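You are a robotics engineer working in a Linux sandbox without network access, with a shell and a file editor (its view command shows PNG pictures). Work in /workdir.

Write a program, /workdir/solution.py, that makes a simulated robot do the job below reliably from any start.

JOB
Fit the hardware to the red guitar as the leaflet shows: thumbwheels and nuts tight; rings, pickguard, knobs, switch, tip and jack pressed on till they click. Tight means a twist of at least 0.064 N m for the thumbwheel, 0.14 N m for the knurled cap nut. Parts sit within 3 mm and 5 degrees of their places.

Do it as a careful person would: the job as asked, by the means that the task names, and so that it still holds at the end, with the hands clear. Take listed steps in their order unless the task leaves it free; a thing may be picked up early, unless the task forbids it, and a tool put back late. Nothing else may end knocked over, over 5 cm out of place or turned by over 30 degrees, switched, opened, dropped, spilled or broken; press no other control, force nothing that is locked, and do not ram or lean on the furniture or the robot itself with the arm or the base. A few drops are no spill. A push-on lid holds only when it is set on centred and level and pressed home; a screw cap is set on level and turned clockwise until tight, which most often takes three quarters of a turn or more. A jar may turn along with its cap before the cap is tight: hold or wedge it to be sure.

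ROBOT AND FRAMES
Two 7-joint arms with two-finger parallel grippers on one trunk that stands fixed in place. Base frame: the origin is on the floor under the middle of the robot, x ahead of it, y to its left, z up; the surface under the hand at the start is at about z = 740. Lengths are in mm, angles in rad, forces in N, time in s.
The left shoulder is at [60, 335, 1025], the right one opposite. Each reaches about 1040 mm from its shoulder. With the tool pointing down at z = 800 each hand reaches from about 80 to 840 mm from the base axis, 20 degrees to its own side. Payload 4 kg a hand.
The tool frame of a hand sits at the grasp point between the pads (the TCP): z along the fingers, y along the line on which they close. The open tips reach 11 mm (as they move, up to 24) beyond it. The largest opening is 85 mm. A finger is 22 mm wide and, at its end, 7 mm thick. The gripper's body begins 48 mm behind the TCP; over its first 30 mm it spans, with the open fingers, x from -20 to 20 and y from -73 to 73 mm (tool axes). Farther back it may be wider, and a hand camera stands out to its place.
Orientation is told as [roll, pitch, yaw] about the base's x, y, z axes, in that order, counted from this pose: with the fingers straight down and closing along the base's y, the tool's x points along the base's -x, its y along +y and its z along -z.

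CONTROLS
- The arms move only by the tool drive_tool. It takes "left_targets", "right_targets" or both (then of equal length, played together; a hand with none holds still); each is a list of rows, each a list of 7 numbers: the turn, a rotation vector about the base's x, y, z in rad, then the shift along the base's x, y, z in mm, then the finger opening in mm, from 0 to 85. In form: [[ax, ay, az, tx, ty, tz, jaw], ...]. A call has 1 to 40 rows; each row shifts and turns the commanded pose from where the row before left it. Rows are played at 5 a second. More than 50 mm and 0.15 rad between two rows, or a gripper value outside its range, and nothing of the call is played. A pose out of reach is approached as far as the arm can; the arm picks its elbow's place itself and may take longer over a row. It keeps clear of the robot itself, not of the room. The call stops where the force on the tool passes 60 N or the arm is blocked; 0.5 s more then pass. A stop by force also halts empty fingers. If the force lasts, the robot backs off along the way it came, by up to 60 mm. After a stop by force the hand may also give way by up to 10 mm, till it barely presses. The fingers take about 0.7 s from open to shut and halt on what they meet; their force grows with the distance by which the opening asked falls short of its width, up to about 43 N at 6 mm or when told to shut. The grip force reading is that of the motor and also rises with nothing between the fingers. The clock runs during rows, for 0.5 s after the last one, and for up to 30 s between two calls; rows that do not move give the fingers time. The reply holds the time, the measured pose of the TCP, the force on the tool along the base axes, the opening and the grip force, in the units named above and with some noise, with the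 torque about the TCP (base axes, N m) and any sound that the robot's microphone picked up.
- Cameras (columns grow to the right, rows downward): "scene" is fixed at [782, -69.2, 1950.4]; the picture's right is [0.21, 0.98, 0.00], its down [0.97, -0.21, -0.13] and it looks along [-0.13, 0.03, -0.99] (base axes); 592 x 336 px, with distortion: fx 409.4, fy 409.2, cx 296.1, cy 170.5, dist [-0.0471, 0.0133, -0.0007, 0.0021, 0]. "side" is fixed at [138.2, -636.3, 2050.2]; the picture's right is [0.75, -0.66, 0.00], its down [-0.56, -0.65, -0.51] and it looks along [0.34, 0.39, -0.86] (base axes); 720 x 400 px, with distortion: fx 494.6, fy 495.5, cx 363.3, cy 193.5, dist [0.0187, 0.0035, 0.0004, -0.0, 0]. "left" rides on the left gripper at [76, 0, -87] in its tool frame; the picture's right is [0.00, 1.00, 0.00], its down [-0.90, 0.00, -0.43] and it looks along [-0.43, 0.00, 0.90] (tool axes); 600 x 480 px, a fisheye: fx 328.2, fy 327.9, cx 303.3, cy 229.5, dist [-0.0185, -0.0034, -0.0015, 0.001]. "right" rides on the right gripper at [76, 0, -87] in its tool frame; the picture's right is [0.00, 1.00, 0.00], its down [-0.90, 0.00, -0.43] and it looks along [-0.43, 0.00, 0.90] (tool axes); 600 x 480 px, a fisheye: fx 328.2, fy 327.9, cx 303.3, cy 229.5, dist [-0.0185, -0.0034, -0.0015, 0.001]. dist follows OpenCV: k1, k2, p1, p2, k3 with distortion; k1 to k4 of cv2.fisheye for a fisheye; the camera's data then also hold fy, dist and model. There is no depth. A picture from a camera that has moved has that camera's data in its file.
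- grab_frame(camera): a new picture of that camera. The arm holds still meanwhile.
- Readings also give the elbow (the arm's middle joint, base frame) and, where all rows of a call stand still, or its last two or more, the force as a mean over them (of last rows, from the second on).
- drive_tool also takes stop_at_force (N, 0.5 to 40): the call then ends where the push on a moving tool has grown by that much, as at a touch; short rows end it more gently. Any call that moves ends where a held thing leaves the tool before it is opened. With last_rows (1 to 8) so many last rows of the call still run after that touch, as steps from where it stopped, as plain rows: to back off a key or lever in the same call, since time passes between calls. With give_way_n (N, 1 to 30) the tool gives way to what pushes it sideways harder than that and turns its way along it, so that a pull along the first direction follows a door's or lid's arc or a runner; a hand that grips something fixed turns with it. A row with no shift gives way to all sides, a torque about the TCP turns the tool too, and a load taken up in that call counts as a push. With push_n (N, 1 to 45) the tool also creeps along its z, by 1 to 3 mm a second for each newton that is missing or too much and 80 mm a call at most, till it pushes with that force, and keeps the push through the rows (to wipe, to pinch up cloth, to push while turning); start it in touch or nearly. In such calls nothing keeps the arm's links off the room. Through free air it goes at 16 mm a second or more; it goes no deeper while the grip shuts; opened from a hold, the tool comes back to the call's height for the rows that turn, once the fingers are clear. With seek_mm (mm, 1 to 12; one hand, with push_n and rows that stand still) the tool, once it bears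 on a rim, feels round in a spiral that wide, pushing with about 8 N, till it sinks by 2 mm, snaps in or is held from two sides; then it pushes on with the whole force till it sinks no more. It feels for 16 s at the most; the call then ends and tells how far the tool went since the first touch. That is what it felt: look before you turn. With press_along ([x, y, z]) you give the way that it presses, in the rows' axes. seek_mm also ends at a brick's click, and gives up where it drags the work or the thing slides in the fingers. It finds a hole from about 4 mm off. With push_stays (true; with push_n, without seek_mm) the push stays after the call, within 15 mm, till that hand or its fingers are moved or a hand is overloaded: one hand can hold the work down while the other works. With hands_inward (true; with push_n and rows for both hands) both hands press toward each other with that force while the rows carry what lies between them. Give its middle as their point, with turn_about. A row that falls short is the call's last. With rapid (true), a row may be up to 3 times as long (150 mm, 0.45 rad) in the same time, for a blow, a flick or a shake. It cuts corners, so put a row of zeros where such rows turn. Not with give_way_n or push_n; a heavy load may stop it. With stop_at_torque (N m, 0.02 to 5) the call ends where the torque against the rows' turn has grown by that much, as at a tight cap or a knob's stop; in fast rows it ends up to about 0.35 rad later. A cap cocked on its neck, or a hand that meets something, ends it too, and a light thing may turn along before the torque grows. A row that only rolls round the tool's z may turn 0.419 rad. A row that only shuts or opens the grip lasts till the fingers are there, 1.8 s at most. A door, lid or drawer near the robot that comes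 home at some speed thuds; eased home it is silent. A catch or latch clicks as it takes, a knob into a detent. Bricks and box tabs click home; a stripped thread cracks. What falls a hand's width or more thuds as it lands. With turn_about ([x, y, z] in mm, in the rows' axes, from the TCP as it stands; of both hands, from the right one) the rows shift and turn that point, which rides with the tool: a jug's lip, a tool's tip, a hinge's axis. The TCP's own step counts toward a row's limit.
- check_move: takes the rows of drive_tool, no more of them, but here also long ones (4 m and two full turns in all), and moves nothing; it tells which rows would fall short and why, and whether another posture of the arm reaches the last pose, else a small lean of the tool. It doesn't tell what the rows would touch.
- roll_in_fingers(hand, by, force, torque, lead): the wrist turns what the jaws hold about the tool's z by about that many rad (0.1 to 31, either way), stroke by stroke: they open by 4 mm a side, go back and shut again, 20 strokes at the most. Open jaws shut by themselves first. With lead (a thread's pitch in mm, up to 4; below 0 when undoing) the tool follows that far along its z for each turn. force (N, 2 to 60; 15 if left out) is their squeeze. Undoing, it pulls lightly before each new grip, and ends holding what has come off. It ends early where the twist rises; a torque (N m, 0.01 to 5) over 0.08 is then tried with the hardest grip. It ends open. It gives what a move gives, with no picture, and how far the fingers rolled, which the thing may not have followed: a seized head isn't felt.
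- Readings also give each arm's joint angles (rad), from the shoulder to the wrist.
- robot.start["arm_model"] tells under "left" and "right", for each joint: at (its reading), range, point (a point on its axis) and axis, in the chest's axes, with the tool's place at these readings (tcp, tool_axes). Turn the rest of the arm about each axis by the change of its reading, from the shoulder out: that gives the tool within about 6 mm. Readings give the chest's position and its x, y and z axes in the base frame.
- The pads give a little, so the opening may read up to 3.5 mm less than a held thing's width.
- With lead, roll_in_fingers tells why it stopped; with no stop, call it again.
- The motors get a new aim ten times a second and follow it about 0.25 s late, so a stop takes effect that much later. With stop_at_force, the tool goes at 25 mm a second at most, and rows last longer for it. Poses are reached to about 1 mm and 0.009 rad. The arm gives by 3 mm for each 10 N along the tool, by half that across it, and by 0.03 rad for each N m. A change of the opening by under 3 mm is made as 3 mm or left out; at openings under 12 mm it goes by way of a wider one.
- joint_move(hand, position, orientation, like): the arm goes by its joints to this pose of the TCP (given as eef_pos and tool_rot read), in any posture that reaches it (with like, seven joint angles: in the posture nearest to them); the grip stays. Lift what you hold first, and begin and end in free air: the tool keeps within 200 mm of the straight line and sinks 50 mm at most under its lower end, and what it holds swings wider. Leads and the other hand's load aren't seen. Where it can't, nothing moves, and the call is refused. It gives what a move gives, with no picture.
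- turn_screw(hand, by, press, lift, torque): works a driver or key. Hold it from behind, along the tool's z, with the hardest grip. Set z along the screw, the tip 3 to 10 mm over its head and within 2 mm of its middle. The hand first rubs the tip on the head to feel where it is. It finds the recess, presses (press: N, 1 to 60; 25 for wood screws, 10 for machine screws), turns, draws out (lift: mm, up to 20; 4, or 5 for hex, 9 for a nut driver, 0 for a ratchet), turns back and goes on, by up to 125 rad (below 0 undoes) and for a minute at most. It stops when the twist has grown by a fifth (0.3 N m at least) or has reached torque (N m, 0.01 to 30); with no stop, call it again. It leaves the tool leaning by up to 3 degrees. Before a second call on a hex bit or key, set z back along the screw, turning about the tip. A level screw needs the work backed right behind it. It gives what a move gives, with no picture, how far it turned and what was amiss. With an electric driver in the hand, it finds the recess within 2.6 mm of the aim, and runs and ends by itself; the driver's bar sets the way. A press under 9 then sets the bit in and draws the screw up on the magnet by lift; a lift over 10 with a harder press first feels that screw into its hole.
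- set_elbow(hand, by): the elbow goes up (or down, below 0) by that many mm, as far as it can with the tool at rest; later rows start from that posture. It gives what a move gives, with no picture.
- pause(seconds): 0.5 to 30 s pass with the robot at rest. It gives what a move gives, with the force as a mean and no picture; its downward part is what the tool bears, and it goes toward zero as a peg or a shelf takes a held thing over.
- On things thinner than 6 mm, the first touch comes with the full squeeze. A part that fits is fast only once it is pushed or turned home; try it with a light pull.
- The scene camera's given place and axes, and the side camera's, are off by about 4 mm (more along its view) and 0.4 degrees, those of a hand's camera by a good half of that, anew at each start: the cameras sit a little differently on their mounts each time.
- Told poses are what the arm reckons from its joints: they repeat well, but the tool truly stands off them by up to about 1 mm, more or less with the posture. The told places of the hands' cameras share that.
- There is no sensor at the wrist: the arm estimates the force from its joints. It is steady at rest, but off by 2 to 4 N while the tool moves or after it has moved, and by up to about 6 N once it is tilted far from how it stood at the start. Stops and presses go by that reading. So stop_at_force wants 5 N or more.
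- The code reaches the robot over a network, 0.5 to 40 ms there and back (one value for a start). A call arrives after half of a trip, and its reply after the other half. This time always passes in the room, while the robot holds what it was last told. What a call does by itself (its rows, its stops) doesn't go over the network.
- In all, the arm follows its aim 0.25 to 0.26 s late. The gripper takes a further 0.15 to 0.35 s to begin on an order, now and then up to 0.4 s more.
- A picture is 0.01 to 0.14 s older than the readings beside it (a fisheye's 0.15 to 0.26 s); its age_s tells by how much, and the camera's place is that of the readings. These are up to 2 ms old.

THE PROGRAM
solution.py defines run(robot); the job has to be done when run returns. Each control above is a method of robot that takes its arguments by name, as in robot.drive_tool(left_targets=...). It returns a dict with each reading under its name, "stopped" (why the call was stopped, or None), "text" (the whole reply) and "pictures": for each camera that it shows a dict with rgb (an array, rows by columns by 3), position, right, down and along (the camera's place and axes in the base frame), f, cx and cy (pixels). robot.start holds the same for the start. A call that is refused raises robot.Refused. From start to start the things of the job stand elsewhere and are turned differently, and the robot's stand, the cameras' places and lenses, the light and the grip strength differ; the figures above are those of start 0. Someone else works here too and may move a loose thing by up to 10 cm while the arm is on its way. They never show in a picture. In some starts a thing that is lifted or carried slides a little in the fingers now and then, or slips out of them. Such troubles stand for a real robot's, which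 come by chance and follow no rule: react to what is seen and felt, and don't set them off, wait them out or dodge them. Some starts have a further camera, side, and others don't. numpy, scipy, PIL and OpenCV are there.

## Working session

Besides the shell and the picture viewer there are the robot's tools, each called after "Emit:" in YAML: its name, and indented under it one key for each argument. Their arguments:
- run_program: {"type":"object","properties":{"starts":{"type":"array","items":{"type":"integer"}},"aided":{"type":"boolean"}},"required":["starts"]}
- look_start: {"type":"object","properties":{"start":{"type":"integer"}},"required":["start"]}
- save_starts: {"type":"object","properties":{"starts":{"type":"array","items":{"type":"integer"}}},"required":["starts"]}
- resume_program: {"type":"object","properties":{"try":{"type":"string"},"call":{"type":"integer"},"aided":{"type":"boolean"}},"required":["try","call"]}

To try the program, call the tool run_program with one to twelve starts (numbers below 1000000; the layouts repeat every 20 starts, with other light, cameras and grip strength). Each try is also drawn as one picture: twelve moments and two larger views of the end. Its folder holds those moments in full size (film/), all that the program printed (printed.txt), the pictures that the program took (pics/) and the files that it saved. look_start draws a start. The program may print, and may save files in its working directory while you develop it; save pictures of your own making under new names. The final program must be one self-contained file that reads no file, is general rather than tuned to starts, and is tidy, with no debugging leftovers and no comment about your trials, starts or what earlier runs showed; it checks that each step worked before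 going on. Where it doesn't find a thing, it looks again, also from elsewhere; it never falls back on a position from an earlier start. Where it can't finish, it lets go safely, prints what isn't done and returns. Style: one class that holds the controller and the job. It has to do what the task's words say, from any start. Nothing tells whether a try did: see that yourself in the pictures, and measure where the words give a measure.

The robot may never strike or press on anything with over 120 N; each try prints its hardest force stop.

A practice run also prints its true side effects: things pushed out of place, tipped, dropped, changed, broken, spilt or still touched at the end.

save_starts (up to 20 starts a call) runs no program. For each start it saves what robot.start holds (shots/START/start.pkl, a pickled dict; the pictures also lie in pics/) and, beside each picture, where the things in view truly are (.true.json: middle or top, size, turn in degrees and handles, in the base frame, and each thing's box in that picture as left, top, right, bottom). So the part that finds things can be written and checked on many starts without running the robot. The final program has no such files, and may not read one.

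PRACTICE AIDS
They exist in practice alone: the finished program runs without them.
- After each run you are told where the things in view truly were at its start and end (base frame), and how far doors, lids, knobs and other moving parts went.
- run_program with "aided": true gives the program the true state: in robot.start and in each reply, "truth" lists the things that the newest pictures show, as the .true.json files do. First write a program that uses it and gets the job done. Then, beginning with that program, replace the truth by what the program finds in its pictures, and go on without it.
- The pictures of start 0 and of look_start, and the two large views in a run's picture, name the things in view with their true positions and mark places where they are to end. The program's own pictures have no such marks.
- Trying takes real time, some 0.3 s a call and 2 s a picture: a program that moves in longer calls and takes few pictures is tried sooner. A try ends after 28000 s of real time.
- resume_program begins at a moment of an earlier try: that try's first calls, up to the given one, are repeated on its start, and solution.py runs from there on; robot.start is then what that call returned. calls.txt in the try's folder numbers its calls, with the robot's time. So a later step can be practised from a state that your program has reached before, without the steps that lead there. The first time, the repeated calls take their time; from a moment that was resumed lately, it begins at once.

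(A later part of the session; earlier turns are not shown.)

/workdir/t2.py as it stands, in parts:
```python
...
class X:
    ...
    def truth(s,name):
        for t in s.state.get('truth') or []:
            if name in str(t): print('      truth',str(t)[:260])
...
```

Emit:
run_program:
  starts: [20,21,22,23,24,25,26,27,28,29]
  aided: true

```text
start 20: the program ran to its end; ended at 42 s after 37 calls; force stops 0; side effects: none; picture: runs/018_start20/film.png
truly, at the start (base frame, mm): painted guitar middle [676.0, -52.0, 773.0], turned -89.0 degrees; covered pickup middle [501.0, 391.0, 763.0], turned 115.0 degrees; twin-coil pickup middle [653.0, 370.0, 763.0], turned -128.0 degrees; slim pickup middle [534.0, 260.0, 763.0], turned -54.0 degrees; control plate middle [711.0, 218.0, 764.0], turned 0.0 degrees; saddle bridge middle [556.0, -325.0, 755.0], turned -90.0 degrees; tailpiece bar middle [875.0, -352.0, 748.0], turned -148.0 degrees; pickup ring middle [693.0, 498.0, 744.0], turned -87.0 degrees; pickup ring middle [654.0, 292.0, 752.0], turned -90.0 degrees; control knob middle [639.0, -385.0, 756.0], turned -90.0 degrees; control knob middle [743.0, -406.0, 756.0], turned -174.0 degrees; control knob middle [522.0, -551.0, 748.0], turned 158.0 degrees; pickguard middle [813.0, 311.0, 752.0], turned -166.0 degrees; thumbwheel middle [558.0, -366.0, 752.0], turned 158.0 degrees; knurled cap nut middle [803.0, -448.0, 755.0], turned -134.0 degrees; thumbwheel middle [580.0, -430.0, 752.0], turned -153.0 degrees
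truly, at the end (base frame, mm): painted guitar middle [676.0, -52.0, 773.0], turned -89.0 degrees; covered pickup middle [501.0, 391.0, 763.0], turned 115.0 degrees; twin-coil pickup middle [653.0, 370.0, 763.0], turned -128.0 degrees; slim pickup middle [534.0, 260.0, 763.0], turned -54.0 degrees; control plate middle [711.0, 218.0, 764.0], turned 0.0 degrees; saddle bridge middle [556.0, -325.0, 755.0], turned -90.0 degrees; tailpiece bar middle [875.0, -352.0, 748.0], turned -148.0 degrees; pickup ring middle [693.0, 498.0, 744.0], turned -87.0 degrees; pickup ring middle [654.0, 292.0, 752.0], turned -90.0 degrees; control knob middle [639.0, -385.0, 756.0], turned -90.0 degrees; control knob middle [743.0, -406.0, 756.0], turned -174.0 degrees; control knob middle [522.0, -551.0, 748.0], turned 158.0 degrees; pickguard middle [813.0, 311.0, 752.0], turned -166.0 degrees; thumbwheel middle [558.0, -366.0, 752.0], turned 158.0 degrees; knurled cap nut middle [803.0, -448.0, 755.0], turned -134.0 degrees; thumbwheel middle [580.0, -430.0, 752.0], turned -153.0 degrees

start 21: the program ran to its end; ended at 64 s after 40 calls; force stops 0; side effects: none; picture: runs/018_start21/film.png
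truly, at the start (base frame, mm): painted guitar middle [465.0, -98.0, 773.0], turned -88.0 degrees; covered pickup middle [302.0, 419.0, 755.0], turned -27.0 degrees; twin-coil pickup middle [288.0, 241.0, 762.0], turned -75.0 degrees; slim pickup middle [266.0, 155.0, 755.0], turned 11.0 degrees; control plate middle [511.0, 168.0, 764.0], turned 0.0 degrees; saddle bridge middle [419.0, -366.0, 755.0], turned -102.0 degrees; tailpiece bar middle [333.0, -466.0, 756.0], turned -76.0 degrees; pickup ring middle [481.0, 333.0, 752.0], turned -52.0 degrees; pickup ring middle [454.0, 242.0, 752.0], turned -90.0 degrees; control knob middle [439.0, -435.0, 756.0], turned -90.0 degrees; control knob middle [633.0, -410.0, 748.0], turned -154.0 degrees; control knob middle [635.0, -469.0, 748.0], turned 144.0 degrees; pickguard middle [612.0, 367.0, 749.0], turned -105.0 degrees; thumbwheel middle [346.0, -417.0, 752.0], turned -132.0 degrees; knurled cap nut middle [342.0, -594.0, 747.0], turned 61.0 degrees; thumbwheel middle [474.0, -601.0, 744.0], turned 104.0 degrees
truly, at the end (base frame, mm): painted guitar middle [465.0, -98.0, 773.0], turned -88.0 degrees; covered pickup middle [302.0, 419.0, 755.0], turned -27.0 degrees; twin-coil pickup middle [288.0, 241.0, 762.0], turned -75.0 degrees; slim pickup middle [266.0, 155.0, 755.0], turned 11.0 degrees; control plate middle [511.0, 168.0, 764.0], turned 0.0 degrees; saddle bridge middle [419.0, -366.0, 755.0], turned -102.0 degrees; tailpiece bar middle [333.0, -466.0, 756.0], turned -76.0 degrees; pickup ring middle [481.0, 333.0, 752.0], turned -52.0 degrees; pickup ring middle [454.0, 242.0, 752.0], turned -90.0 degrees; control knob middle [439.0, -435.0, 756.0], turned -90.0 degrees; control knob middle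 [633.0, -410.0, 748.0], turned -154.0 degrees; control knob middle [635.0, -469.0, 748.0], turned 144.0 degrees; pickguard middle [612.0, 367.0, 749.0], turned -105.0 degrees; thumbwheel middle [346.0, -417.0, 752.0], turned -132.0 degrees; knurled cap nut middle [342.0, -594.0, 747.0], turned 61.0 degrees; thumbwheel middle [474.0, -601.0, 744.0], turned 104.0 degrees

start 22: the program ran to its end; ended at 57 s after 39 calls; force stops 0; side effects: none; picture: runs/018_start22/film.png
truly, at the start (base frame, mm): painted guitar middle [594.0, 41.0, 773.0], turned -87.0 degrees; covered pickup middle [459.0, 530.0, 760.0], turned 160.0 degrees; twin-coil pickup middle [466.0, 406.0, 763.0], turned -144.0 degrees; slim pickup middle [662.0, 308.0, 763.0], turned 152.0 degrees; control plate middle [865.0, 399.0, 757.0], turned -105.0 degrees; saddle bridge middle [470.0, -357.0, 755.0], turned -88.0 degrees; tailpiece bar middle [828.0, -273.0, 748.0], turned 106.0 degrees; pickup ring middle [576.0, 507.0, 752.0], turned -15.0 degrees; pickup ring middle [604.0, 392.0, 752.0], turned -90.0 degrees; control knob middle [589.0, -285.0, 756.0], turned -90.0 degrees; control knob middle [543.0, -275.0, 756.0], turned 104.0 degrees; control knob middle [686.0, -414.0, 748.0], turned 177.0 degrees; pickguard middle [713.0, 435.0, 754.0], turned -90.0 degrees; thumbwheel middle [659.0, -283.0, 752.0], turned 122.0 degrees; knurled cap nut middle [514.0, -422.0, 747.0], turned -49.0 degrees; thumbwheel middle [539.0, -313.0, 752.0], turned -9.0 degrees
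truly, at the end (base frame, mm): painted guitar middle [594.0, 41.0, 773.0], turned -87.0 degrees; covered pickup middle [459.0, 530.0, 760.0], turned 160.0 degrees; twin-coil pickup middle [466.0, 406.0, 763.0], turned -144.0 degrees; slim pickup middle [662.0, 308.0, 763.0], turned 152.0 degrees; control plate middle [865.0, 399.0, 757.0], turned -105.0 degrees; saddle bridge middle [470.0, -357.0, 755.0], turned -88.0 degrees; tailpiece bar middle [828.0, -273.0, 748.0], turned 106.0 degrees; pickup ring middle [576.0, 507.0, 752.0], turned -15.0 degrees; pickup ring middle [604.0, 392.0, 752.0], turned -90.0 degrees; control knob middle [589.0, -285.0, 756.0], turned -90.0 degrees; control knob middle [543.0, -275.0, 756.0], turned 104.0 degrees; control knob middle [686.0, -414.0, 748.0], turned 177.0 degrees; pickguard middle [713.0, 435.0, 754.0], turned -90.0 degrees; thumbwheel middle [659.0, -283.0, 752.0], turned 122.0 degrees; knurled cap nut middle [514.0, -422.0, 747.0], turned -49.0 degrees; thumbwheel middle [539.0, -313.0, 752.0], turned -9.0 degrees

start 23: the program ran to its end; ended at 50 s after 38 calls; force stops 0; side effects: none; picture: runs/018_start23/film.png
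truly, at the start (base frame, mm): painted guitar middle [635.0, 39.0, 773.0], turned -87.0 degrees; covered pickup middle [742.0, 525.0, 759.0], turned -81.0 degrees; twin-coil pickup middle [551.0, 410.0, 763.0], turned -11.0 degrees; slim pickup middle [507.0, 552.0, 755.0], turned 54.0 degrees; control plate middle [650.0, 312.0, 764.0], turned -178.0 degrees; saddle bridge middle [651.0, -423.0, 747.0], turned 89.0 degrees; tailpiece bar middle [711.0, -225.0, 756.0], turned -90.0 degrees; pickup ring middle [609.0, 534.0, 749.0], turned 143.0 degrees; pickup ring middle [637.0, 384.0, 752.0], turned -87.0 degrees; control knob middle [639.0, -285.0, 756.0], turned -90.0 degrees; control knob middle [553.0, -344.0, 756.0], turned -88.0 degrees; control knob middle [524.0, -302.0, 756.0], turned 178.0 degrees; pickguard middle [807.0, 384.0, 750.0], turned -169.0 degrees; thumbwheel middle [557.0, -438.0, 744.0], turned 20.0 degrees; knurled cap nut middle [771.0, -317.0, 755.0], turned 38.0 degrees; thumbwheel middle [512.0, -264.0, 752.0], turned -25.0 degrees
truly, at the end (base frame, mm): painted guitar middle [635.0, 39.0, 773.0], turned -87.0 degrees; covered pickup middle [742.0, 525.0, 759.0], turned -81.0 degrees; twin-coil pickup middle [551.0, 410.0, 763.0], turned -11.0 degrees; slim pickup middle [507.0, 552.0, 755.0], turned 54.0 degrees; control plate middle [650.0, 312.0, 764.0], turned -178.0 degrees; saddle bridge middle [651.0, -423.0, 747.0], turned 89.0 degrees; tailpiece bar middle [711.0, -225.0, 756.0], turned -90.0 degrees; pickup ring middle [609.0, 534.0, 749.0], turned 143.0 degrees; pickup ring middle [637.0, 384.0, 752.0], turned -87.0 degrees; control knob middle [639.0, -285.0, 756.0], turned -90.0 degrees; control knob middle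 [553.0, -344.0, 756.0], turned -88.0 degrees; control knob middle [524.0, -302.0, 756.0], turned 178.0 degrees; pickguard middle [807.0, 384.0, 750.0], turned -169.0 degrees; thumbwheel middle [557.0, -438.0, 744.0], turned 20.0 degrees; knurled cap nut middle [771.0, -317.0, 755.0], turned 38.0 degrees; thumbwheel middle [512.0, -264.0, 752.0], turned -25.0 degrees

start 24: the program ran to its end; ended at 56 s after 39 calls; force stops 0; side effects: none; picture: runs/018_start24/film.png
truly, at the start (base frame, mm): painted guitar middle [625.0, -2.0, 773.0], turned -90.0 degrees; covered pickup middle [459.0, 478.0, 759.0], turned -84.0 degrees; twin-coil pickup middle [563.0, 487.0, 759.0], turned 167.0 degrees; slim pickup middle [440.0, 366.0, 763.0], turned -35.0 degrees; control plate middle [640.0, 262.0, 764.0], turned -1.0 degrees; saddle bridge middle [535.0, -278.0, 755.0], turned 127.0 degrees; tailpiece bar middle [488.0, -444.0, 748.0], turned 84.0 degrees; pickup ring middle [871.0, 365.0, 744.0], turned -41.0 degrees; pickup ring middle [585.0, 338.0, 752.0], turned -91.0 degrees; control knob middle [589.0, -335.0, 756.0], turned -90.0 degrees; control knob middle [784.0, -357.0, 748.0], turned -167.0 degrees; control knob middle [534.0, -520.0, 748.0], turned -160.0 degrees; pickguard middle [670.0, 452.0, 752.0], turned -108.0 degrees; thumbwheel middle [477.0, -335.0, 752.0], turned -90.0 degrees; knurled cap nut middle [608.0, -450.0, 747.0], turned -81.0 degrees; thumbwheel middle [586.0, -375.0, 752.0], turned 67.0 degrees
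truly, at the end (base frame, mm): painted guitar middle [625.0, -2.0, 773.0], turned -90.0 degrees; covered pickup middle [459.0, 478.0, 759.0], turned -84.0 degrees; twin-coil pickup middle [563.0, 487.0, 759.0], turned 167.0 degrees; slim pickup middle [440.0, 366.0, 763.0], turned -35.0 degrees; control plate middle [640.0, 262.0, 764.0], turned -1.0 degrees; saddle bridge middle [535.0, -278.0, 755.0], turned 127.0 degrees; tailpiece bar middle [488.0, -444.0, 748.0], turned 84.0 degrees; pickup ring middle [871.0, 365.0, 744.0], turned -41.0 degrees; pickup ring middle [585.0, 338.0, 752.0], turned -91.0 degrees; control knob middle [589.0, -335.0, 756.0], turned -90.0 degrees; control knob middle [784.0, -357.0, 748.0], turned -167.0 degrees; control knob middle [534.0, -520.0, 748.0], turned -160.0 degrees; pickguard middle [670.0, 452.0, 752.0], turned -108.0 degrees; thumbwheel middle [477.0, -335.0, 752.0], turned -90.0 degrees; knurled cap nut middle [608.0, -450.0, 747.0], turned -81.0 degrees; thumbwheel middle [586.0, -375.0, 752.0], turned 67.0 degrees

start 25: the program ran to its end; ended at 63 s after 40 calls; force stops 0; side effects: none; picture: runs/018_start25/film.png
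truly, at the start (base frame, mm): painted guitar middle [585.0, 47.0, 773.0], turned -89.0 degrees; covered pickup middle [640.0, 307.0, 763.0], turned -120.0 degrees; twin-coil pickup middle [537.0, 308.0, 763.0], turned -114.0 degrees; slim pickup middle [506.0, 458.0, 763.0], turned -92.0 degrees; control plate middle [629.0, 590.0, 757.0], turned -176.0 degrees; saddle bridge middle [534.0, -225.0, 755.0], turned -94.0 degrees; tailpiece bar middle [675.0, -246.0, 756.0], turned 34.0 degrees; pickup ring middle [844.0, 404.0, 744.0], turned -59.0 degrees; pickup ring middle [604.0, 392.0, 752.0], turned -90.0 degrees; control knob middle [589.0, -285.0, 756.0], turned -90.0 degrees; control knob middle [663.0, -444.0, 748.0], turned 167.0 degrees; control knob middle [507.0, -415.0, 748.0], turned -103.0 degrees; pickguard middle [713.0, 435.0, 754.0], turned -90.0 degrees; thumbwheel middle [743.0, -224.0, 752.0], turned 158.0 degrees; knurled cap nut middle [640.0, -348.0, 755.0], turned -98.0 degrees; thumbwheel middle [468.0, -409.0, 744.0], turned 76.0 degrees
truly, at the end (base frame, mm): painted guitar middle [585.0, 47.0, 773.0], turned -89.0 degrees; covered pickup middle [640.0, 307.0, 763.0], turned -120.0 degrees; twin-coil pickup middle [537.0, 308.0, 763.0], turned -114.0 degrees; slim pickup middle [506.0, 458.0, 763.0], turned -92.0 degrees; control plate middle [629.0, 590.0, 757.0], turned -176.0 degrees; saddle bridge middle [534.0, -225.0, 755.0], turned -94.0 degrees; tailpiece bar middle [675.0, -246.0, 756.0], turned 34.0 degrees; pickup ring middle [844.0, 404.0, 744.0], turned -59.0 degrees; pickup ring middle [604.0, 392.0, 752.0], turned -90.0 degrees; control knob middle [589.0, -285.0, 756.0], turned -90.0 degrees; control knob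 middle [663.0, -444.0, 748.0], turned 167.0 degrees; control knob middle [507.0, -415.0, 748.0], turned -103.0 degrees; pickguard middle [713.0, 435.0, 754.0], turned -90.0 degrees; thumbwheel middle [743.0, -224.0, 752.0], turned 158.0 degrees; knurled cap nut middle [640.0, -348.0, 755.0], turned -98.0 degrees; thumbwheel middle [468.0, -409.0, 744.0], turned 76.0 degrees

start 26: the program ran to its end; ended at 41 s after 37 calls; force stops 0; side effects: none; picture: runs/018_start26/film.png
truly, at the start (base frame, mm): painted guitar middle [623.0, -47.0, 773.0], turned -89.0 degrees; covered pickup middle [671.0, 487.0, 755.0], turned -149.0 degrees; twin-coil pickup middle [487.0, 486.0, 755.0], turned -172.0 degrees; slim pickup middle [493.0, 293.0, 763.0], turned 172.0 degrees; control plate middle [710.0, 225.0, 764.0], turned -179.0 degrees; saddle bridge middle [475.0, -478.0, 754.0], turned 1.0 degrees; tailpiece bar middle [661.0, -325.0, 756.0], turned -90.0 degrees; pickup ring middle [851.0, 245.0, 744.0], turned 21.0 degrees; pickup ring middle [606.0, 287.0, 752.0], turned -88.0 degrees; control knob middle [589.0, -385.0, 756.0], turned -90.0 degrees; control knob middle [522.0, -403.0, 756.0], turned -155.0 degrees; control knob middle [542.0, -588.0, 748.0], turned 148.0 degrees; pickguard middle [714.0, 333.0, 754.0], turned -88.0 degrees; thumbwheel middle [687.0, -381.0, 752.0], turned 75.0 degrees; knurled cap nut middle [748.0, -374.0, 755.0], turned -115.0 degrees; thumbwheel middle [552.0, -360.0, 752.0], turned 9.0 degrees
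truly, at the end (base frame, mm): painted guitar middle [623.0, -47.0, 773.0], turned -89.0 degrees; covered pickup middle [671.0, 487.0, 755.0], turned -149.0 degrees; twin-coil pickup middle [487.0, 486.0, 755.0], turned -172.0 degrees; slim pickup middle [493.0, 293.0, 763.0], turned 172.0 degrees; control plate middle [710.0, 225.0, 764.0], turned -179.0 degrees; saddle bridge middle [475.0, -478.0, 754.0], turned 1.0 degrees; tailpiece bar middle [661.0, -325.0, 756.0], turned -90.0 degrees; pickup ring middle [851.0, 245.0, 744.0], turned 21.0 degrees; pickup ring middle [606.0, 287.0, 752.0], turned -88.0 degrees; control knob middle [589.0, -385.0, 756.0], turned -90.0 degrees; control knob middle [522.0, -403.0, 756.0], turned -155.0 degrees; control knob middle [542.0, -588.0, 748.0], turned 148.0 degrees; pickguard middle [714.0, 333.0, 754.0], turned -88.0 degrees; thumbwheel middle [687.0, -381.0, 752.0], turned 75.0 degrees; knurled cap nut middle [748.0, -374.0, 755.0], turned -115.0 degrees; thumbwheel middle [552.0, -360.0, 752.0], turned 9.0 degrees

start 27: the program ran to its end; ended at 48 s after 38 calls; force stops 0; side effects: none; picture: runs/018_start27/film.png
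truly, at the start (base frame, mm): painted guitar middle [644.0, 96.0, 773.0], turned -89.0 degrees; covered pickup middle [498.0, 567.0, 760.0], turned -122.0 degrees; twin-coil pickup middle [543.0, 470.0, 763.0], turned -9.0 degrees; slim pickup middle [533.0, 380.0, 763.0], turned -69.0 degrees; control plate middle [685.0, 365.0, 764.0], turned -166.0 degrees; saddle bridge middle [809.0, -218.0, 754.0], turned 87.0 degrees; tailpiece bar middle [773.0, -163.0, 756.0], turned -64.0 degrees; pickup ring middle [631.0, 639.0, 744.0], turned 15.0 degrees; pickup ring middle [661.0, 436.0, 752.0], turned -86.0 degrees; control knob middle [639.0, -235.0, 756.0], turned -90.0 degrees; control knob middle [831.0, -262.0, 748.0], turned -98.0 degrees; control knob middle [636.0, -323.0, 756.0], turned 153.0 degrees; pickguard middle [870.0, 427.0, 746.0], turned 121.0 degrees; thumbwheel middle [538.0, -245.0, 752.0], turned 65.0 degrees; knurled cap nut middle [559.0, -339.0, 750.0], turned -3.0 degrees; thumbwheel middle [660.0, -391.0, 744.0], turned 13.0 degrees
truly, at the end (base frame, mm): painted guitar middle [644.0, 96.0, 773.0], turned -89.0 degrees; covered pickup middle [498.0, 567.0, 760.0], turned -122.0 degrees; twin-coil pickup middle [543.0, 470.0, 763.0], turned -9.0 degrees; slim pickup middle [533.0, 380.0, 763.0], turned -69.0 degrees; control plate middle [685.0, 365.0, 764.0], turned -166.0 degrees; saddle bridge middle [809.0, -218.0, 754.0], turned 87.0 degrees; tailpiece bar middle [773.0, -163.0, 756.0], turned -64.0 degrees; pickup ring middle [631.0, 639.0, 744.0], turned 15.0 degrees; pickup ring middle [661.0, 436.0, 752.0], turned -86.0 degrees; control knob middle [639.0, -235.0, 756.0], turned -90.0 degrees; control knob middle [831.0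, -262.0, 748.0], turned -98.0 degrees; control knob middle [636.0, -323.0, 756.0], turned 153.0 degrees; pickguard middle [870.0, 427.0, 746.0], turned 121.0 degrees; thumbwheel middle [538.0, -245.0, 752.0], turned 65.0 degrees; knurled cap nut middle [559.0, -339.0, 750.0], turned -3.0 degrees; thumbwheel middle [660.0, -391.0, 744.0], turned 13.0 degrees

start 28: the program ran to its end; ended at 54 s after 39 calls; force stops 0; side effects: none; picture: runs/018_start28/film.png
truly, at the start (base frame, mm): painted guitar middle [440.0, 115.0, 773.0], turned -90.0 degrees; covered pickup middle [298.0, 520.0, 763.0], turned 135.0 degrees; twin-coil pickup middle [482.0, 631.0, 755.0], turned -165.0 degrees; slim pickup middle [347.0, 421.0, 763.0], turned -48.0 degrees; control plate middle [718.0, 407.0, 757.0], turned 97.0 degrees; saddle bridge middle [313.0, -319.0, 755.0], turned -175.0 degrees; tailpiece bar middle [486.0, -180.0, 756.0], turned -5.0 degrees; pickup ring middle [549.0, 413.0, 752.0], turned -10.0 degrees; pickup ring middle [454.0, 442.0, 752.0], turned -90.0 degrees; control knob middle [439.0, -235.0, 756.0], turned -90.0 degrees; control knob middle [314.0, -184.0, 756.0], turned -45.0 degrees; control knob middle [540.0, -218.0, 756.0], turned -172.0 degrees; pickguard middle [655.0, 575.0, 746.0], turned 148.0 degrees; thumbwheel middle [531.0, -370.0, 744.0], turned 158.0 degrees; knurled cap nut middle [630.0, -266.0, 747.0], turned 157.0 degrees; thumbwheel middle [362.0, -232.0, 752.0], turned -50.0 degrees
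truly, at the end (base frame, mm): painted guitar middle [440.0, 115.0, 773.0], turned -90.0 degrees; covered pickup middle [298.0, 520.0, 763.0], turned 135.0 degrees; twin-coil pickup middle [482.0, 631.0, 755.0], turned -165.0 degrees; slim pickup middle [347.0, 421.0, 763.0], turned -48.0 degrees; control plate middle [718.0, 407.0, 757.0], turned 97.0 degrees; saddle bridge middle [313.0, -319.0, 755.0], turned -175.0 degrees; tailpiece bar middle [486.0, -180.0, 756.0], turned -5.0 degrees; pickup ring middle [549.0, 413.0, 752.0], turned -10.0 degrees; pickup ring middle [454.0, 442.0, 752.0], turned -90.0 degrees; control knob middle [439.0, -235.0, 756.0], turned -90.0 degrees; control knob middle [314.0, -184.0, 756.0], turned -45.0 degrees; control knob middle [540.0, -218.0, 756.0], turned -172.0 degrees; pickguard middle [655.0, 575.0, 746.0], turned 148.0 degrees; thumbwheel middle [531.0, -370.0, 744.0], turned 158.0 degrees; knurled cap nut middle [630.0, -266.0, 747.0], turned 157.0 degrees; thumbwheel middle [362.0, -232.0, 752.0], turned -50.0 degrees

start 29: the program ran to its end; ended at 63 s after 40 calls; force stops 0; side effects: none; picture: runs/018_start29/film.png
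truly, at the start (base frame, mm): painted guitar middle [515.0, 46.0, 773.0], turned -91.0 degrees; covered pickup middle [323.0, 379.0, 755.0], turned -170.0 degrees; twin-coil pickup middle [611.0, 453.0, 763.0], turned 16.0 degrees; slim pickup middle [320.0, 511.0, 755.0], turned -6.0 degrees; control plate middle [549.0, 554.0, 757.0], turned -8.0 degrees; saddle bridge middle [399.0, -223.0, 755.0], turned -90.0 degrees; tailpiece bar middle [554.0, -223.0, 756.0], turned -90.0 degrees; pickup ring middle [399.0, 614.0, 744.0], turned -143.0 degrees; pickup ring middle [518.0, 385.0, 752.0], turned -88.0 degrees; control knob middle [482.0, -283.0, 756.0], turned -90.0 degrees; control knob middle [539.0, -307.0, 756.0], turned 80.0 degrees; control knob middle [361.0, -436.0, 748.0], turned -15.0 degrees; pickguard middle [798.0, 353.0, 746.0], turned -117.0 degrees; thumbwheel middle [357.0, -313.0, 752.0], turned 26.0 degrees; knurled cap nut middle [558.0, -264.0, 755.0], turned 76.0 degrees; thumbwheel middle [374.0, -383.0, 748.0], turned -179.0 degrees
truly, at the end (base frame, mm): painted guitar middle [515.0, 46.0, 773.0], turned -91.0 degrees; covered pickup middle [323.0, 379.0, 755.0], turned -170.0 degrees; twin-coil pickup middle [611.0, 453.0, 763.0], turned 16.0 degrees; slim pickup middle [320.0, 511.0, 755.0], turned -6.0 degrees; control plate middle [549.0, 554.0, 757.0], turned -8.0 degrees; saddle bridge middle [399.0, -223.0, 755.0], turned -90.0 degrees; tailpiece bar middle [554.0, -223.0, 756.0], turned -90.0 degrees; pickup ring middle [399.0, 614.0, 744.0], turned -143.0 degrees; pickup ring middle [518.0, 385.0, 752.0], turned -88.0 degrees; control knob middle [482.0, -283.0, 756.0], turned -90.0 degrees; control knob middle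 [539.0, -307.0, 756.0], turned 80.0 degrees; control knob middle [361.0, -436.0, 748.0], turned -15.0 degrees; pickguard middle [798.0, 353.0, 746.0], turned -117.0 degrees; thumbwheel middle [357.0, -313.0, 752.0], turned 26.0 degrees; knurled cap nut middle [558.0, -264.0, 755.0], turned 76.0 degrees; thumbwheel middle [374.0, -383.0, 748.0], turned -179.0 degrees
```

```bash
cd /workdir; ls -la --time-style=full-iso runs/*/log.pkl | tail -10 | cut -c30-
```

```text
6717 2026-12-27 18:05:52.995076689 +0000 runs/018_start20/log.pkl
6717 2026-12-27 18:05:44.495124706 +0000 runs/018_start21/log.pkl
6717 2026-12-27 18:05:41.035076252 +0000 runs/018_start22/log.pkl
6717 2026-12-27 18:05:38.907076174 +0000 runs/018_start23/log.pkl
6717 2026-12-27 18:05:59.959076944 +0000 runs/018_start24/log.pkl
6717 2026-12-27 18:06:00.947076980 +0000 runs/018_start25/log.pkl
6717 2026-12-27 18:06:10.887077343 +0000 runs/018_start26/log.pkl
6717 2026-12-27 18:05:38.451076158 +0000 runs/018_start27/log.pkl
6717 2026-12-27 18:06:13.211077428 +0000 runs/018_start28/log.pkl
6717 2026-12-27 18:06:01.983077018 +0000 runs/018_start29/log.pkl
```

Emit:
run_program:
  starts: [30,31,32,33,34,35,36,37,38,39]
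  aided: true

```text
start 30: the program ran to its end; ended at 47 s after 38 calls; force stops 0; side effects: none; picture: runs/019_start30/film.png
truly, at the start (base frame, mm): painted guitar middle [606.0, 100.0, 773.0], turned -90.0 degrees; covered pickup middle [686.0, 618.0, 755.0], turned 59.0 degrees; twin-coil pickup middle [503.0, 641.0, 755.0], turned 86.0 degrees; slim pickup middle [477.0, 313.0, 749.0], turned 158.0 degrees; control plate middle [661.0, 368.0, 764.0], turned 0.0 degrees; saddle bridge middle [506.0, -175.0, 755.0], turned -90.0 degrees; tailpiece bar middle [615.0, -170.0, 756.0], turned 123.0 degrees; pickup ring middle [498.0, 478.0, 752.0], turned -44.0 degrees; pickup ring middle [604.0, 442.0, 752.0], turned -90.0 degrees; control knob middle [589.0, -235.0, 756.0], turned -90.0 degrees; control knob middle [716.0, -226.0, 756.0], turned -109.0 degrees; control knob middle [522.0, -351.0, 748.0], turned 178.0 degrees; pickguard middle [775.0, 461.0, 750.0], turned 140.0 degrees; thumbwheel middle [597.0, -279.0, 752.0], turned 170.0 degrees; knurled cap nut middle [729.0, -176.0, 755.0], turned -10.0 degrees; thumbwheel middle [550.0, -266.0, 752.0], turned 54.0 degrees
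truly, at the end (base frame, mm): painted guitar middle [606.0, 100.0, 773.0], turned -90.0 degrees; covered pickup middle [686.0, 618.0, 755.0], turned 59.0 degrees; twin-coil pickup middle [503.0, 641.0, 755.0], turned 86.0 degrees; slim pickup middle [477.0, 313.0, 749.0], turned 158.0 degrees; control plate middle [661.0, 368.0, 764.0], turned 0.0 degrees; saddle bridge middle [506.0, -175.0, 755.0], turned -90.0 degrees; tailpiece bar middle [615.0, -170.0, 756.0], turned 123.0 degrees; pickup ring middle [498.0, 478.0, 752.0], turned -44.0 degrees; pickup ring middle [604.0, 442.0, 752.0], turned -90.0 degrees; control knob middle [589.0, -235.0, 756.0], turned -90.0 degrees; control knob middle [716.0, -226.0, 756.0], turned -109.0 degrees; control knob middle [522.0, -351.0, 748.0], turned 178.0 degrees; pickguard middle [775.0, 461.0, 750.0], turned 140.0 degrees; thumbwheel middle [597.0, -279.0, 752.0], turned 170.0 degrees; knurled cap nut middle [729.0, -176.0, 755.0], turned -10.0 degrees; thumbwheel middle [550.0, -266.0, 752.0], turned 54.0 degrees

start 31: the program ran to its end; ended at 48 s after 38 calls; force stops 0; side effects: none; picture: runs/019_start31/film.png
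truly, at the start (base frame, mm): painted guitar middle [508.0, 45.0, 773.0], turned -89.0 degrees; covered pickup middle [386.0, 399.0, 763.0], turned -112.0 degrees; twin-coil pickup middle [433.0, 566.0, 755.0], turned -24.0 degrees; slim pickup middle [413.0, 317.0, 763.0], turned 8.0 degrees; control plate middle [552.0, 314.0, 764.0], turned 175.0 degrees; saddle bridge middle [447.0, -264.0, 755.0], turned 5.0 degrees; tailpiece bar middle [567.0, -213.0, 756.0], turned 115.0 degrees; pickup ring middle [600.0, 526.0, 750.0], turned -37.0 degrees; pickup ring middle [504.0, 392.0, 752.0], turned -90.0 degrees; control knob middle [486.0, -277.0, 756.0], turned -90.0 degrees; control knob middle [468.0, -348.0, 756.0], turned -127.0 degrees; control knob middle [407.0, -308.0, 756.0], turned 97.0 degrees; pickguard middle [775.0, 375.0, 746.0], turned -24.0 degrees; thumbwheel middle [385.0, -270.0, 752.0], turned 5.0 degrees; knurled cap nut middle [592.0, -320.0, 755.0], turned -137.0 degrees; thumbwheel middle [649.0, -316.0, 752.0], turned -79.0 degrees
truly, at the end (base frame, mm): painted guitar middle [508.0, 45.0, 773.0], turned -89.0 degrees; covered pickup middle [386.0, 399.0, 763.0], turned -112.0 degrees; twin-coil pickup middle [433.0, 566.0, 755.0], turned -24.0 degrees; slim pickup middle [413.0, 317.0, 763.0], turned 8.0 degrees; control plate middle [552.0, 314.0, 764.0], turned 175.0 degrees; saddle bridge middle [447.0, -264.0, 755.0], turned 5.0 degrees; tailpiece bar middle [567.0, -213.0, 756.0], turned 115.0 degrees; pickup ring middle [600.0, 526.0, 750.0], turned -37.0 degrees; pickup ring middle [504.0, 392.0, 752.0], turned -90.0 degrees; control knob middle [486.0, -277.0, 756.0], turned -90.0 degrees; control knob middle [468.0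, -348.0, 756.0], turned -127.0 degrees; control knob middle [407.0, -308.0, 756.0], turned 97.0 degrees; pickguard middle [775.0, 375.0, 746.0], turned -24.0 degrees; thumbwheel middle [385.0, -270.0, 752.0], turned 5.0 degrees; knurled cap nut middle [592.0, -320.0, 755.0], turned -137.0 degrees; thumbwheel middle [649.0, -316.0, 752.0], turned -79.0 degrees

start 32: the program ran to its end; ended at 40 s after 37 calls; force stops 0; side effects: none; picture: runs/019_start32/film.png
truly, at the start (base frame, mm): painted guitar middle [537.0, -42.0, 773.0], turned -91.0 degrees; covered pickup middle [407.0, 437.0, 760.0], turned 151.0 degrees; twin-coil pickup middle [433.0, 323.0, 763.0], turned 12.0 degrees; slim pickup middle [547.0, 458.0, 755.0], turned -113.0 degrees; control plate middle [657.0, 212.0, 764.0], turned 176.0 degrees; saddle bridge middle [533.0, -574.0, 747.0], turned 33.0 degrees; tailpiece bar middle [620.0, -315.0, 756.0], turned -91.0 degrees; pickup ring middle [554.0, 372.0, 752.0], turned -90.0 degrees; pickup ring middle [554.0, 292.0, 752.0], turned -90.0 degrees; control knob middle [547.0, -373.0, 756.0], turned -91.0 degrees; control knob middle [524.0, -446.0, 756.0], turned 56.0 degrees; control knob middle [478.0, -438.0, 756.0], turned -151.0 degrees; pickguard middle [731.0, 315.0, 749.0], turned 118.0 degrees; thumbwheel middle [603.0, -401.0, 752.0], turned 138.0 degrees; knurled cap nut middle [593.0, -447.0, 755.0], turned 131.0 degrees; thumbwheel middle [665.0, -374.0, 752.0], turned 27.0 degrees
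truly, at the end (base frame, mm): painted guitar middle [537.0, -42.0, 773.0], turned -91.0 degrees; covered pickup middle [407.0, 437.0, 760.0], turned 151.0 degrees; twin-coil pickup middle [433.0, 323.0, 763.0], turned 12.0 degrees; slim pickup middle [547.0, 458.0, 755.0], turned -113.0 degrees; control plate middle [657.0, 212.0, 764.0], turned 176.0 degrees; saddle bridge middle [533.0, -574.0, 747.0], turned 33.0 degrees; tailpiece bar middle [620.0, -315.0, 756.0], turned -91.0 degrees; pickup ring middle [554.0, 372.0, 752.0], turned -90.0 degrees; pickup ring middle [554.0, 292.0, 752.0], turned -90.0 degrees; control knob middle [547.0, -373.0, 756.0], turned -91.0 degrees; control knob middle [524.0, -446.0, 756.0], turned 56.0 degrees; control knob middle [478.0, -438.0, 756.0], turned -151.0 degrees; pickguard middle [731.0, 315.0, 749.0], turned 118.0 degrees; thumbwheel middle [603.0, -401.0, 752.0], turned 138.0 degrees; knurled cap nut middle [593.0, -447.0, 755.0], turned 131.0 degrees; thumbwheel middle [665.0, -374.0, 752.0], turned 27.0 degrees

start 33: the program ran to its end; ended at 47 s after 38 calls; force stops 0; side effects: none; picture: runs/019_start33/film.png
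truly, at the start (base frame, mm): painted guitar middle [448.0, 54.0, 773.0], turned -94.0 degrees; covered pickup middle [410.0, 488.0, 763.0], turned -176.0 degrees; twin-coil pickup middle [360.0, 602.0, 755.0], turned -92.0 degrees; slim pickup middle [329.0, 348.0, 763.0], turned 127.0 degrees; control plate middle [511.0, 318.0, 764.0], turned 0.0 degrees; saddle bridge middle [415.0, -223.0, 755.0], turned -108.0 degrees; tailpiece bar middle [683.0, -282.0, 748.0], turned -62.0 degrees; pickup ring middle [527.0, 583.0, 744.0], turned 106.0 degrees; pickup ring middle [454.0, 392.0, 752.0], turned -90.0 degrees; control knob middle [439.0, -285.0, 756.0], turned -90.0 degrees; control knob middle [380.0, -450.0, 748.0], turned 31.0 degrees; control knob middle [489.0, -227.0, 756.0], turned -90.0 degrees; pickguard middle [724.0, 374.0, 746.0], turned -155.0 degrees; thumbwheel middle [473.0, -450.0, 744.0], turned 76.0 degrees; knurled cap nut middle [551.0, -296.0, 755.0], turned -90.0 degrees; thumbwheel middle [320.0, -242.0, 752.0], turned 129.0 degrees
truly, at the end (base frame, mm): painted guitar middle [448.0, 54.0, 773.0], turned -94.0 degrees; covered pickup middle [410.0, 488.0, 763.0], turned -176.0 degrees; twin-coil pickup middle [360.0, 602.0, 755.0], turned -92.0 degrees; slim pickup middle [329.0, 348.0, 763.0], turned 127.0 degrees; control plate middle [511.0, 318.0, 764.0], turned 0.0 degrees; saddle bridge middle [415.0, -223.0, 755.0], turned -108.0 degrees; tailpiece bar middle [683.0, -282.0, 748.0], turned -62.0 degrees; pickup ring middle [527.0, 583.0, 744.0], turned 106.0 degrees; pickup ring middle [454.0, 392.0, 752.0], turned -90.0 degrees; control knob middle [439.0, -285.0, 756.0], turned -90.0 degrees; control knob middle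 [380.0, -450.0, 748.0], turned 31.0 degrees; control knob middle [489.0, -227.0, 756.0], turned -90.0 degrees; pickguard middle [724.0, 374.0, 746.0], turned -155.0 degrees; thumbwheel middle [473.0, -450.0, 744.0], turned 76.0 degrees; knurled cap nut middle [551.0, -296.0, 755.0], turned -90.0 degrees; thumbwheel middle [320.0, -242.0, 752.0], turned 129.0 degrees

start 34: the program ran to its end; ended at 42 s after 37 calls; force stops 0; side effects: none; picture: runs/019_start34/film.png
truly, at the start (base frame, mm): painted guitar middle [646.0, -56.0, 773.0], turned -90.0 degrees; covered pickup middle [553.0, 197.0, 763.0], turned -86.0 degrees; twin-coil pickup middle [608.0, 494.0, 755.0], turned -132.0 degrees; slim pickup middle [946.0, 240.0, 755.0], turned 126.0 degrees; control plate middle [695.0, 204.0, 764.0], turned -1.0 degrees; saddle bridge middle [509.0, -340.0, 755.0], turned 97.0 degrees; tailpiece bar middle [711.0, -325.0, 756.0], turned -90.0 degrees; pickup ring middle [726.0, 454.0, 744.0], turned -102.0 degrees; pickup ring middle [640.0, 280.0, 752.0], turned -91.0 degrees; control knob middle [639.0, -385.0, 756.0], turned -90.0 degrees; control knob middle [736.0, -407.0, 756.0], turned -89.0 degrees; control knob middle [706.0, -449.0, 756.0], turned 133.0 degrees; pickguard middle [750.0, 320.0, 754.0], turned -91.0 degrees; thumbwheel middle [521.0, -441.0, 752.0], turned -113.0 degrees; knurled cap nut middle [763.0, -450.0, 755.0], turned 76.0 degrees; thumbwheel middle [601.0, -553.0, 744.0], turned -89.0 degrees
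truly, at the end (base frame, mm): painted guitar middle [646.0, -56.0, 773.0], turned -90.0 degrees; covered pickup middle [553.0, 197.0, 763.0], turned -86.0 degrees; twin-coil pickup middle [608.0, 494.0, 755.0], turned -132.0 degrees; slim pickup middle [946.0, 240.0, 755.0], turned 126.0 degrees; control plate middle [695.0, 204.0, 764.0], turned -1.0 degrees; saddle bridge middle [509.0, -340.0, 755.0], turned 97.0 degrees; tailpiece bar middle [711.0, -325.0, 756.0], turned -90.0 degrees; pickup ring middle [726.0, 454.0, 744.0], turned -102.0 degrees; pickup ring middle [640.0, 280.0, 752.0], turned -91.0 degrees; control knob middle [639.0, -385.0, 756.0], turned -90.0 degrees; control knob middle [736.0, -407.0, 756.0], turned -89.0 degrees; control knob middle [706.0, -449.0, 756.0], turned 133.0 degrees; pickguard middle [750.0, 320.0, 754.0], turned -91.0 degrees; thumbwheel middle [521.0, -441.0, 752.0], turned -113.0 degrees; knurled cap nut middle [763.0, -450.0, 755.0], turned 76.0 degrees; thumbwheel middle [601.0, -553.0, 744.0], turned -89.0 degrees

start 35: the program ran to its end; ended at 39 s after 37 calls; force stops 0; side effects: none; picture: runs/019_start35/film.png
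truly, at the start (base frame, mm): painted guitar middle [533.0, 8.0, 773.0], turned -93.0 degrees; covered pickup middle [585.0, 561.0, 755.0], turned 99.0 degrees; twin-coil pickup middle [464.0, 321.0, 763.0], turned 2.0 degrees; slim pickup middle [400.0, 419.0, 763.0], turned 139.0 degrees; control plate middle [611.0, 268.0, 764.0], turned 0.0 degrees; saddle bridge middle [456.0, -275.0, 755.0], turned -90.0 degrees; tailpiece bar middle [611.0, -275.0, 756.0], turned -90.0 degrees; pickup ring middle [554.0, 422.0, 752.0], turned -90.0 degrees; pickup ring middle [554.0, 342.0, 752.0], turned -90.0 degrees; control knob middle [539.0, -335.0, 756.0], turned -90.0 degrees; control knob middle [638.0, -333.0, 756.0], turned 144.0 degrees; control knob middle [422.0, -442.0, 748.0], turned -174.0 degrees; pickguard middle [657.0, 452.0, 752.0], turned 108.0 degrees; thumbwheel middle [443.0, -353.0, 752.0], turned -118.0 degrees; knurled cap nut middle [623.0, -446.0, 747.0], turned 10.0 degrees; thumbwheel middle [627.0, -498.0, 744.0], turned 22.0 degrees
truly, at the end (base frame, mm): painted guitar middle [533.0, 8.0, 773.0], turned -93.0 degrees; covered pickup middle [585.0, 561.0, 755.0], turned 99.0 degrees; twin-coil pickup middle [464.0, 321.0, 763.0], turned 2.0 degrees; slim pickup middle [400.0, 419.0, 763.0], turned 139.0 degrees; control plate middle [611.0, 268.0, 764.0], turned 0.0 degrees; saddle bridge middle [456.0, -275.0, 755.0], turned -90.0 degrees; tailpiece bar middle [611.0, -275.0, 756.0], turned -90.0 degrees; pickup ring middle [554.0, 422.0, 752.0], turned -90.0 degrees; pickup ring middle [554.0, 342.0, 752.0], turned -90.0 degrees; control knob middle [539.0, -335.0, 756.0], turned -90.0 degrees; control knob middle [638.0, -333.0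, 756.0], turned 144.0 degrees; control knob middle [422.0, -442.0, 748.0], turned -174.0 degrees; pickguard middle [657.0, 452.0, 752.0], turned 108.0 degrees; thumbwheel middle [443.0, -353.0, 752.0], turned -118.0 degrees; knurled cap nut middle [623.0, -446.0, 747.0], turned 10.0 degrees; thumbwheel middle [627.0, -498.0, 744.0], turned 22.0 degrees

start 36: the program ran to its end; ended at 54 s after 39 calls; force stops 0; side effects: none; picture: runs/019_start36/film.png
truly, at the start (base frame, mm): painted guitar middle [536.0, 92.0, 773.0], turned -91.0 degrees; covered pickup middle [670.0, 464.0, 763.0], turned -59.0 degrees; twin-coil pickup middle [370.0, 550.0, 755.0], turned -177.0 degrees; slim pickup middle [427.0, 398.0, 763.0], turned 104.0 degrees; control plate middle [641.0, 359.0, 764.0], turned 178.0 degrees; saddle bridge middle [414.0, -359.0, 751.0], turned 166.0 degrees; tailpiece bar middle [591.0, -171.0, 756.0], turned 65.0 degrees; pickup ring middle [701.0, 565.0, 750.0], turned -22.0 degrees; pickup ring middle [564.0, 436.0, 752.0], turned -88.0 degrees; control knob middle [539.0, -235.0, 756.0], turned -90.0 degrees; control knob middle [582.0, -386.0, 748.0], turned 123.0 degrees; control knob middle [691.0, -182.0, 756.0], turned 149.0 degrees; pickguard middle [517.0, 637.0, 746.0], turned 177.0 degrees; thumbwheel middle [414.0, -211.0, 752.0], turned -1.0 degrees; knurled cap nut middle [442.0, -277.0, 755.0], turned -92.0 degrees; thumbwheel middle [502.0, -324.0, 752.0], turned -64.0 degrees
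truly, at the end (base frame, mm): painted guitar middle [536.0, 92.0, 773.0], turned -91.0 degrees; covered pickup middle [670.0, 464.0, 763.0], turned -59.0 degrees; twin-coil pickup middle [370.0, 550.0, 755.0], turned -177.0 degrees; slim pickup middle [427.0, 398.0, 763.0], turned 104.0 degrees; control plate middle [641.0, 359.0, 764.0], turned 178.0 degrees; saddle bridge middle [414.0, -359.0, 751.0], turned 166.0 degrees; tailpiece bar middle [591.0, -171.0, 756.0], turned 65.0 degrees; pickup ring middle [701.0, 565.0, 750.0], turned -22.0 degrees; pickup ring middle [564.0, 436.0, 752.0], turned -88.0 degrees; control knob middle [539.0, -235.0, 756.0], turned -90.0 degrees; control knob middle [582.0, -386.0, 748.0], turned 123.0 degrees; control knob middle [691.0, -182.0, 756.0], turned 149.0 degrees; pickguard middle [517.0, 637.0, 746.0], turned 177.0 degrees; thumbwheel middle [414.0, -211.0, 752.0], turned -1.0 degrees; knurled cap nut middle [442.0, -277.0, 755.0], turned -92.0 degrees; thumbwheel middle [502.0, -324.0, 752.0], turned -64.0 degrees

start 37: the program ran to its end; ended at 56 s after 39 calls; force stops 0; side effects: none; picture: runs/019_start37/film.png
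truly, at the start (base frame, mm): painted guitar middle [491.0, 110.0, 773.0], turned -92.0 degrees; covered pickup middle [517.0, 570.0, 760.0], turned 92.0 degrees; twin-coil pickup middle [391.0, 448.0, 763.0], turned -90.0 degrees; slim pickup middle [317.0, 452.0, 755.0], turned -14.0 degrees; control plate middle [402.0, 581.0, 761.0], turned 63.0 degrees; saddle bridge middle [367.0, -381.0, 747.0], turned 40.0 degrees; tailpiece bar middle [624.0, -292.0, 756.0], turned 83.0 degrees; pickup ring middle [734.0, 380.0, 744.0], turned 47.0 degrees; pickup ring middle [504.0, 442.0, 752.0], turned -90.0 degrees; control knob middle [489.0, -235.0, 756.0], turned -90.0 degrees; control knob middle [585.0, -398.0, 748.0], turned 179.0 degrees; control knob middle [428.0, -279.0, 756.0], turned 105.0 degrees; pickguard middle [632.0, 571.0, 749.0], turned 156.0 degrees; thumbwheel middle [490.0, -414.0, 744.0], turned 38.0 degrees; knurled cap nut middle [454.0, -231.0, 755.0], turned 83.0 degrees; thumbwheel middle [377.0, -291.0, 752.0], turned -90.0 degrees
truly, at the end (base frame, mm): painted guitar middle [491.0, 110.0, 773.0], turned -92.0 degrees; covered pickup middle [517.0, 570.0, 760.0], turned 92.0 degrees; twin-coil pickup middle [391.0, 448.0, 763.0], turned -90.0 degrees; slim pickup middle [317.0, 452.0, 755.0], turned -14.0 degrees; control plate middle [402.0, 581.0, 761.0], turned 63.0 degrees; saddle bridge middle [367.0, -381.0, 747.0], turned 40.0 degrees; tailpiece bar middle [624.0, -292.0, 756.0], turned 83.0 degrees; pickup ring middle [734.0, 380.0, 744.0], turned 47.0 degrees; pickup ring middle [504.0, 442.0, 752.0], turned -90.0 degrees; control knob middle [489.0, -235.0, 756.0], turned -90.0 degrees; control knob middle [585.0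, -398.0, 748.0], turned 179.0 degrees; control knob middle [428.0, -279.0, 756.0], turned 105.0 degrees; pickguard middle [632.0, 571.0, 749.0], turned 156.0 degrees; thumbwheel middle [490.0, -414.0, 744.0], turned 38.0 degrees; knurled cap nut middle [454.0, -231.0, 755.0], turned 83.0 degrees; thumbwheel middle [377.0, -291.0, 752.0], turned -90.0 degrees

start 38: the program ran to its end; ended at 41 s after 37 calls; force stops 0; side effects: none; picture: runs/019_start38/film.png
truly, at the start (base frame, mm): painted guitar middle [653.0, -2.0, 773.0], turned -97.0 degrees; covered pickup middle [504.0, 436.0, 763.0], turned 66.0 degrees; twin-coil pickup middle [541.0, 324.0, 763.0], turned -33.0 degrees; slim pickup middle [545.0, 531.0, 755.0], turned 169.0 degrees; control plate middle [711.0, 268.0, 764.0], turned 0.0 degrees; saddle bridge middle [508.0, -284.0, 755.0], turned -95.0 degrees; tailpiece bar middle [734.0, -275.0, 756.0], turned 99.0 degrees; pickup ring middle [744.0, 493.0, 749.0], turned 37.0 degrees; pickup ring middle [654.0, 342.0, 752.0], turned -90.0 degrees; control knob middle [639.0, -335.0, 756.0], turned -90.0 degrees; control knob middle [528.0, -461.0, 748.0], turned 175.0 degrees; control knob middle [879.0, -318.0, 748.0], turned -166.0 degrees; pickguard middle [905.0, 346.0, 746.0], turned 149.0 degrees; thumbwheel middle [634.0, -277.0, 752.0], turned -114.0 degrees; knurled cap nut middle [546.0, -370.0, 755.0], turned -78.0 degrees; thumbwheel middle [870.0, -273.0, 744.0], turned 141.0 degrees
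truly, at the end (base frame, mm): painted guitar middle [653.0, -2.0, 773.0], turned -97.0 degrees; covered pickup middle [504.0, 436.0, 763.0], turned 66.0 degrees; twin-coil pickup middle [541.0, 324.0, 763.0], turned -33.0 degrees; slim pickup middle [545.0, 531.0, 755.0], turned 169.0 degrees; control plate middle [711.0, 268.0, 764.0], turned 0.0 degrees; saddle bridge middle [508.0, -284.0, 755.0], turned -95.0 degrees; tailpiece bar middle [734.0, -275.0, 756.0], turned 99.0 degrees; pickup ring middle [744.0, 493.0, 749.0], turned 37.0 degrees; pickup ring middle [654.0, 342.0, 752.0], turned -90.0 degrees; control knob middle [639.0, -335.0, 756.0], turned -90.0 degrees; control knob middle [528.0, -461.0, 748.0], turned 175.0 degrees; control knob middle [879.0, -318.0, 748.0], turned -166.0 degrees; pickguard middle [905.0, 346.0, 746.0], turned 149.0 degrees; thumbwheel middle [634.0, -277.0, 752.0], turned -114.0 degrees; knurled cap nut middle [546.0, -370.0, 755.0], turned -78.0 degrees; thumbwheel middle [870.0, -273.0, 744.0], turned 141.0 degrees

start 39: the program ran to its end; ended at 54 s after 39 calls; force stops 0; side effects: none; picture: runs/019_start39/film.png
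truly, at the start (base frame, mm): painted guitar middle [446.0, 104.0, 773.0], turned -90.0 degrees; covered pickup middle [333.0, 612.0, 755.0], turned -65.0 degrees; twin-coil pickup middle [283.0, 440.0, 760.0], turned 1.0 degrees; slim pickup middle [373.0, 528.0, 763.0], turned 174.0 degrees; control plate middle [719.0, 448.0, 757.0], turned 98.0 degrees; saddle bridge middle [329.0, -160.0, 755.0], turned -117.0 degrees; tailpiece bar middle [511.0, -175.0, 756.0], turned -90.0 degrees; pickup ring middle [440.0, 632.0, 744.0], turned -61.0 degrees; pickup ring middle [454.0, 442.0, 752.0], turned -90.0 degrees; control knob middle [439.0, -235.0, 756.0], turned -90.0 degrees; control knob middle [427.0, -176.0, 756.0], turned -66.0 degrees; control knob middle [365.0, -383.0, 748.0], turned -142.0 degrees; pickguard middle [500.0, 511.0, 754.0], turned 179.0 degrees; thumbwheel middle [411.0, -397.0, 744.0], turned 22.0 degrees; knurled cap nut middle [327.0, -229.0, 755.0], turned 175.0 degrees; thumbwheel middle [449.0, -322.0, 752.0], turned -108.0 degrees
truly, at the end (base frame, mm): painted guitar middle [446.0, 104.0, 773.0], turned -90.0 degrees; covered pickup middle [333.0, 612.0, 755.0], turned -65.0 degrees; twin-coil pickup middle [283.0, 440.0, 760.0], turned 1.0 degrees; slim pickup middle [373.0, 528.0, 763.0], turned 174.0 degrees; control plate middle [719.0, 448.0, 757.0], turned 98.0 degrees; saddle bridge middle [329.0, -160.0, 755.0], turned -117.0 degrees; tailpiece bar middle [511.0, -175.0, 756.0], turned -90.0 degrees; pickup ring middle [440.0, 632.0, 744.0], turned -61.0 degrees; pickup ring middle [454.0, 442.0, 752.0], turned -90.0 degrees; control knob middle [439.0, -235.0, 756.0], turned -90.0 degrees; control knob middle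 [427.0, -176.0, 756.0], turned -66.0 degrees; control knob middle [365.0, -383.0, 748.0], turned -142.0 degrees; pickguard middle [500.0, 511.0, 754.0], turned 179.0 degrees; thumbwheel middle [411.0, -397.0, 744.0], turned 22.0 degrees; knurled cap nut middle [327.0, -229.0, 755.0], turned 175.0 degrees; thumbwheel middle [449.0, -322.0, 752.0], turned -108.0 degrees
```

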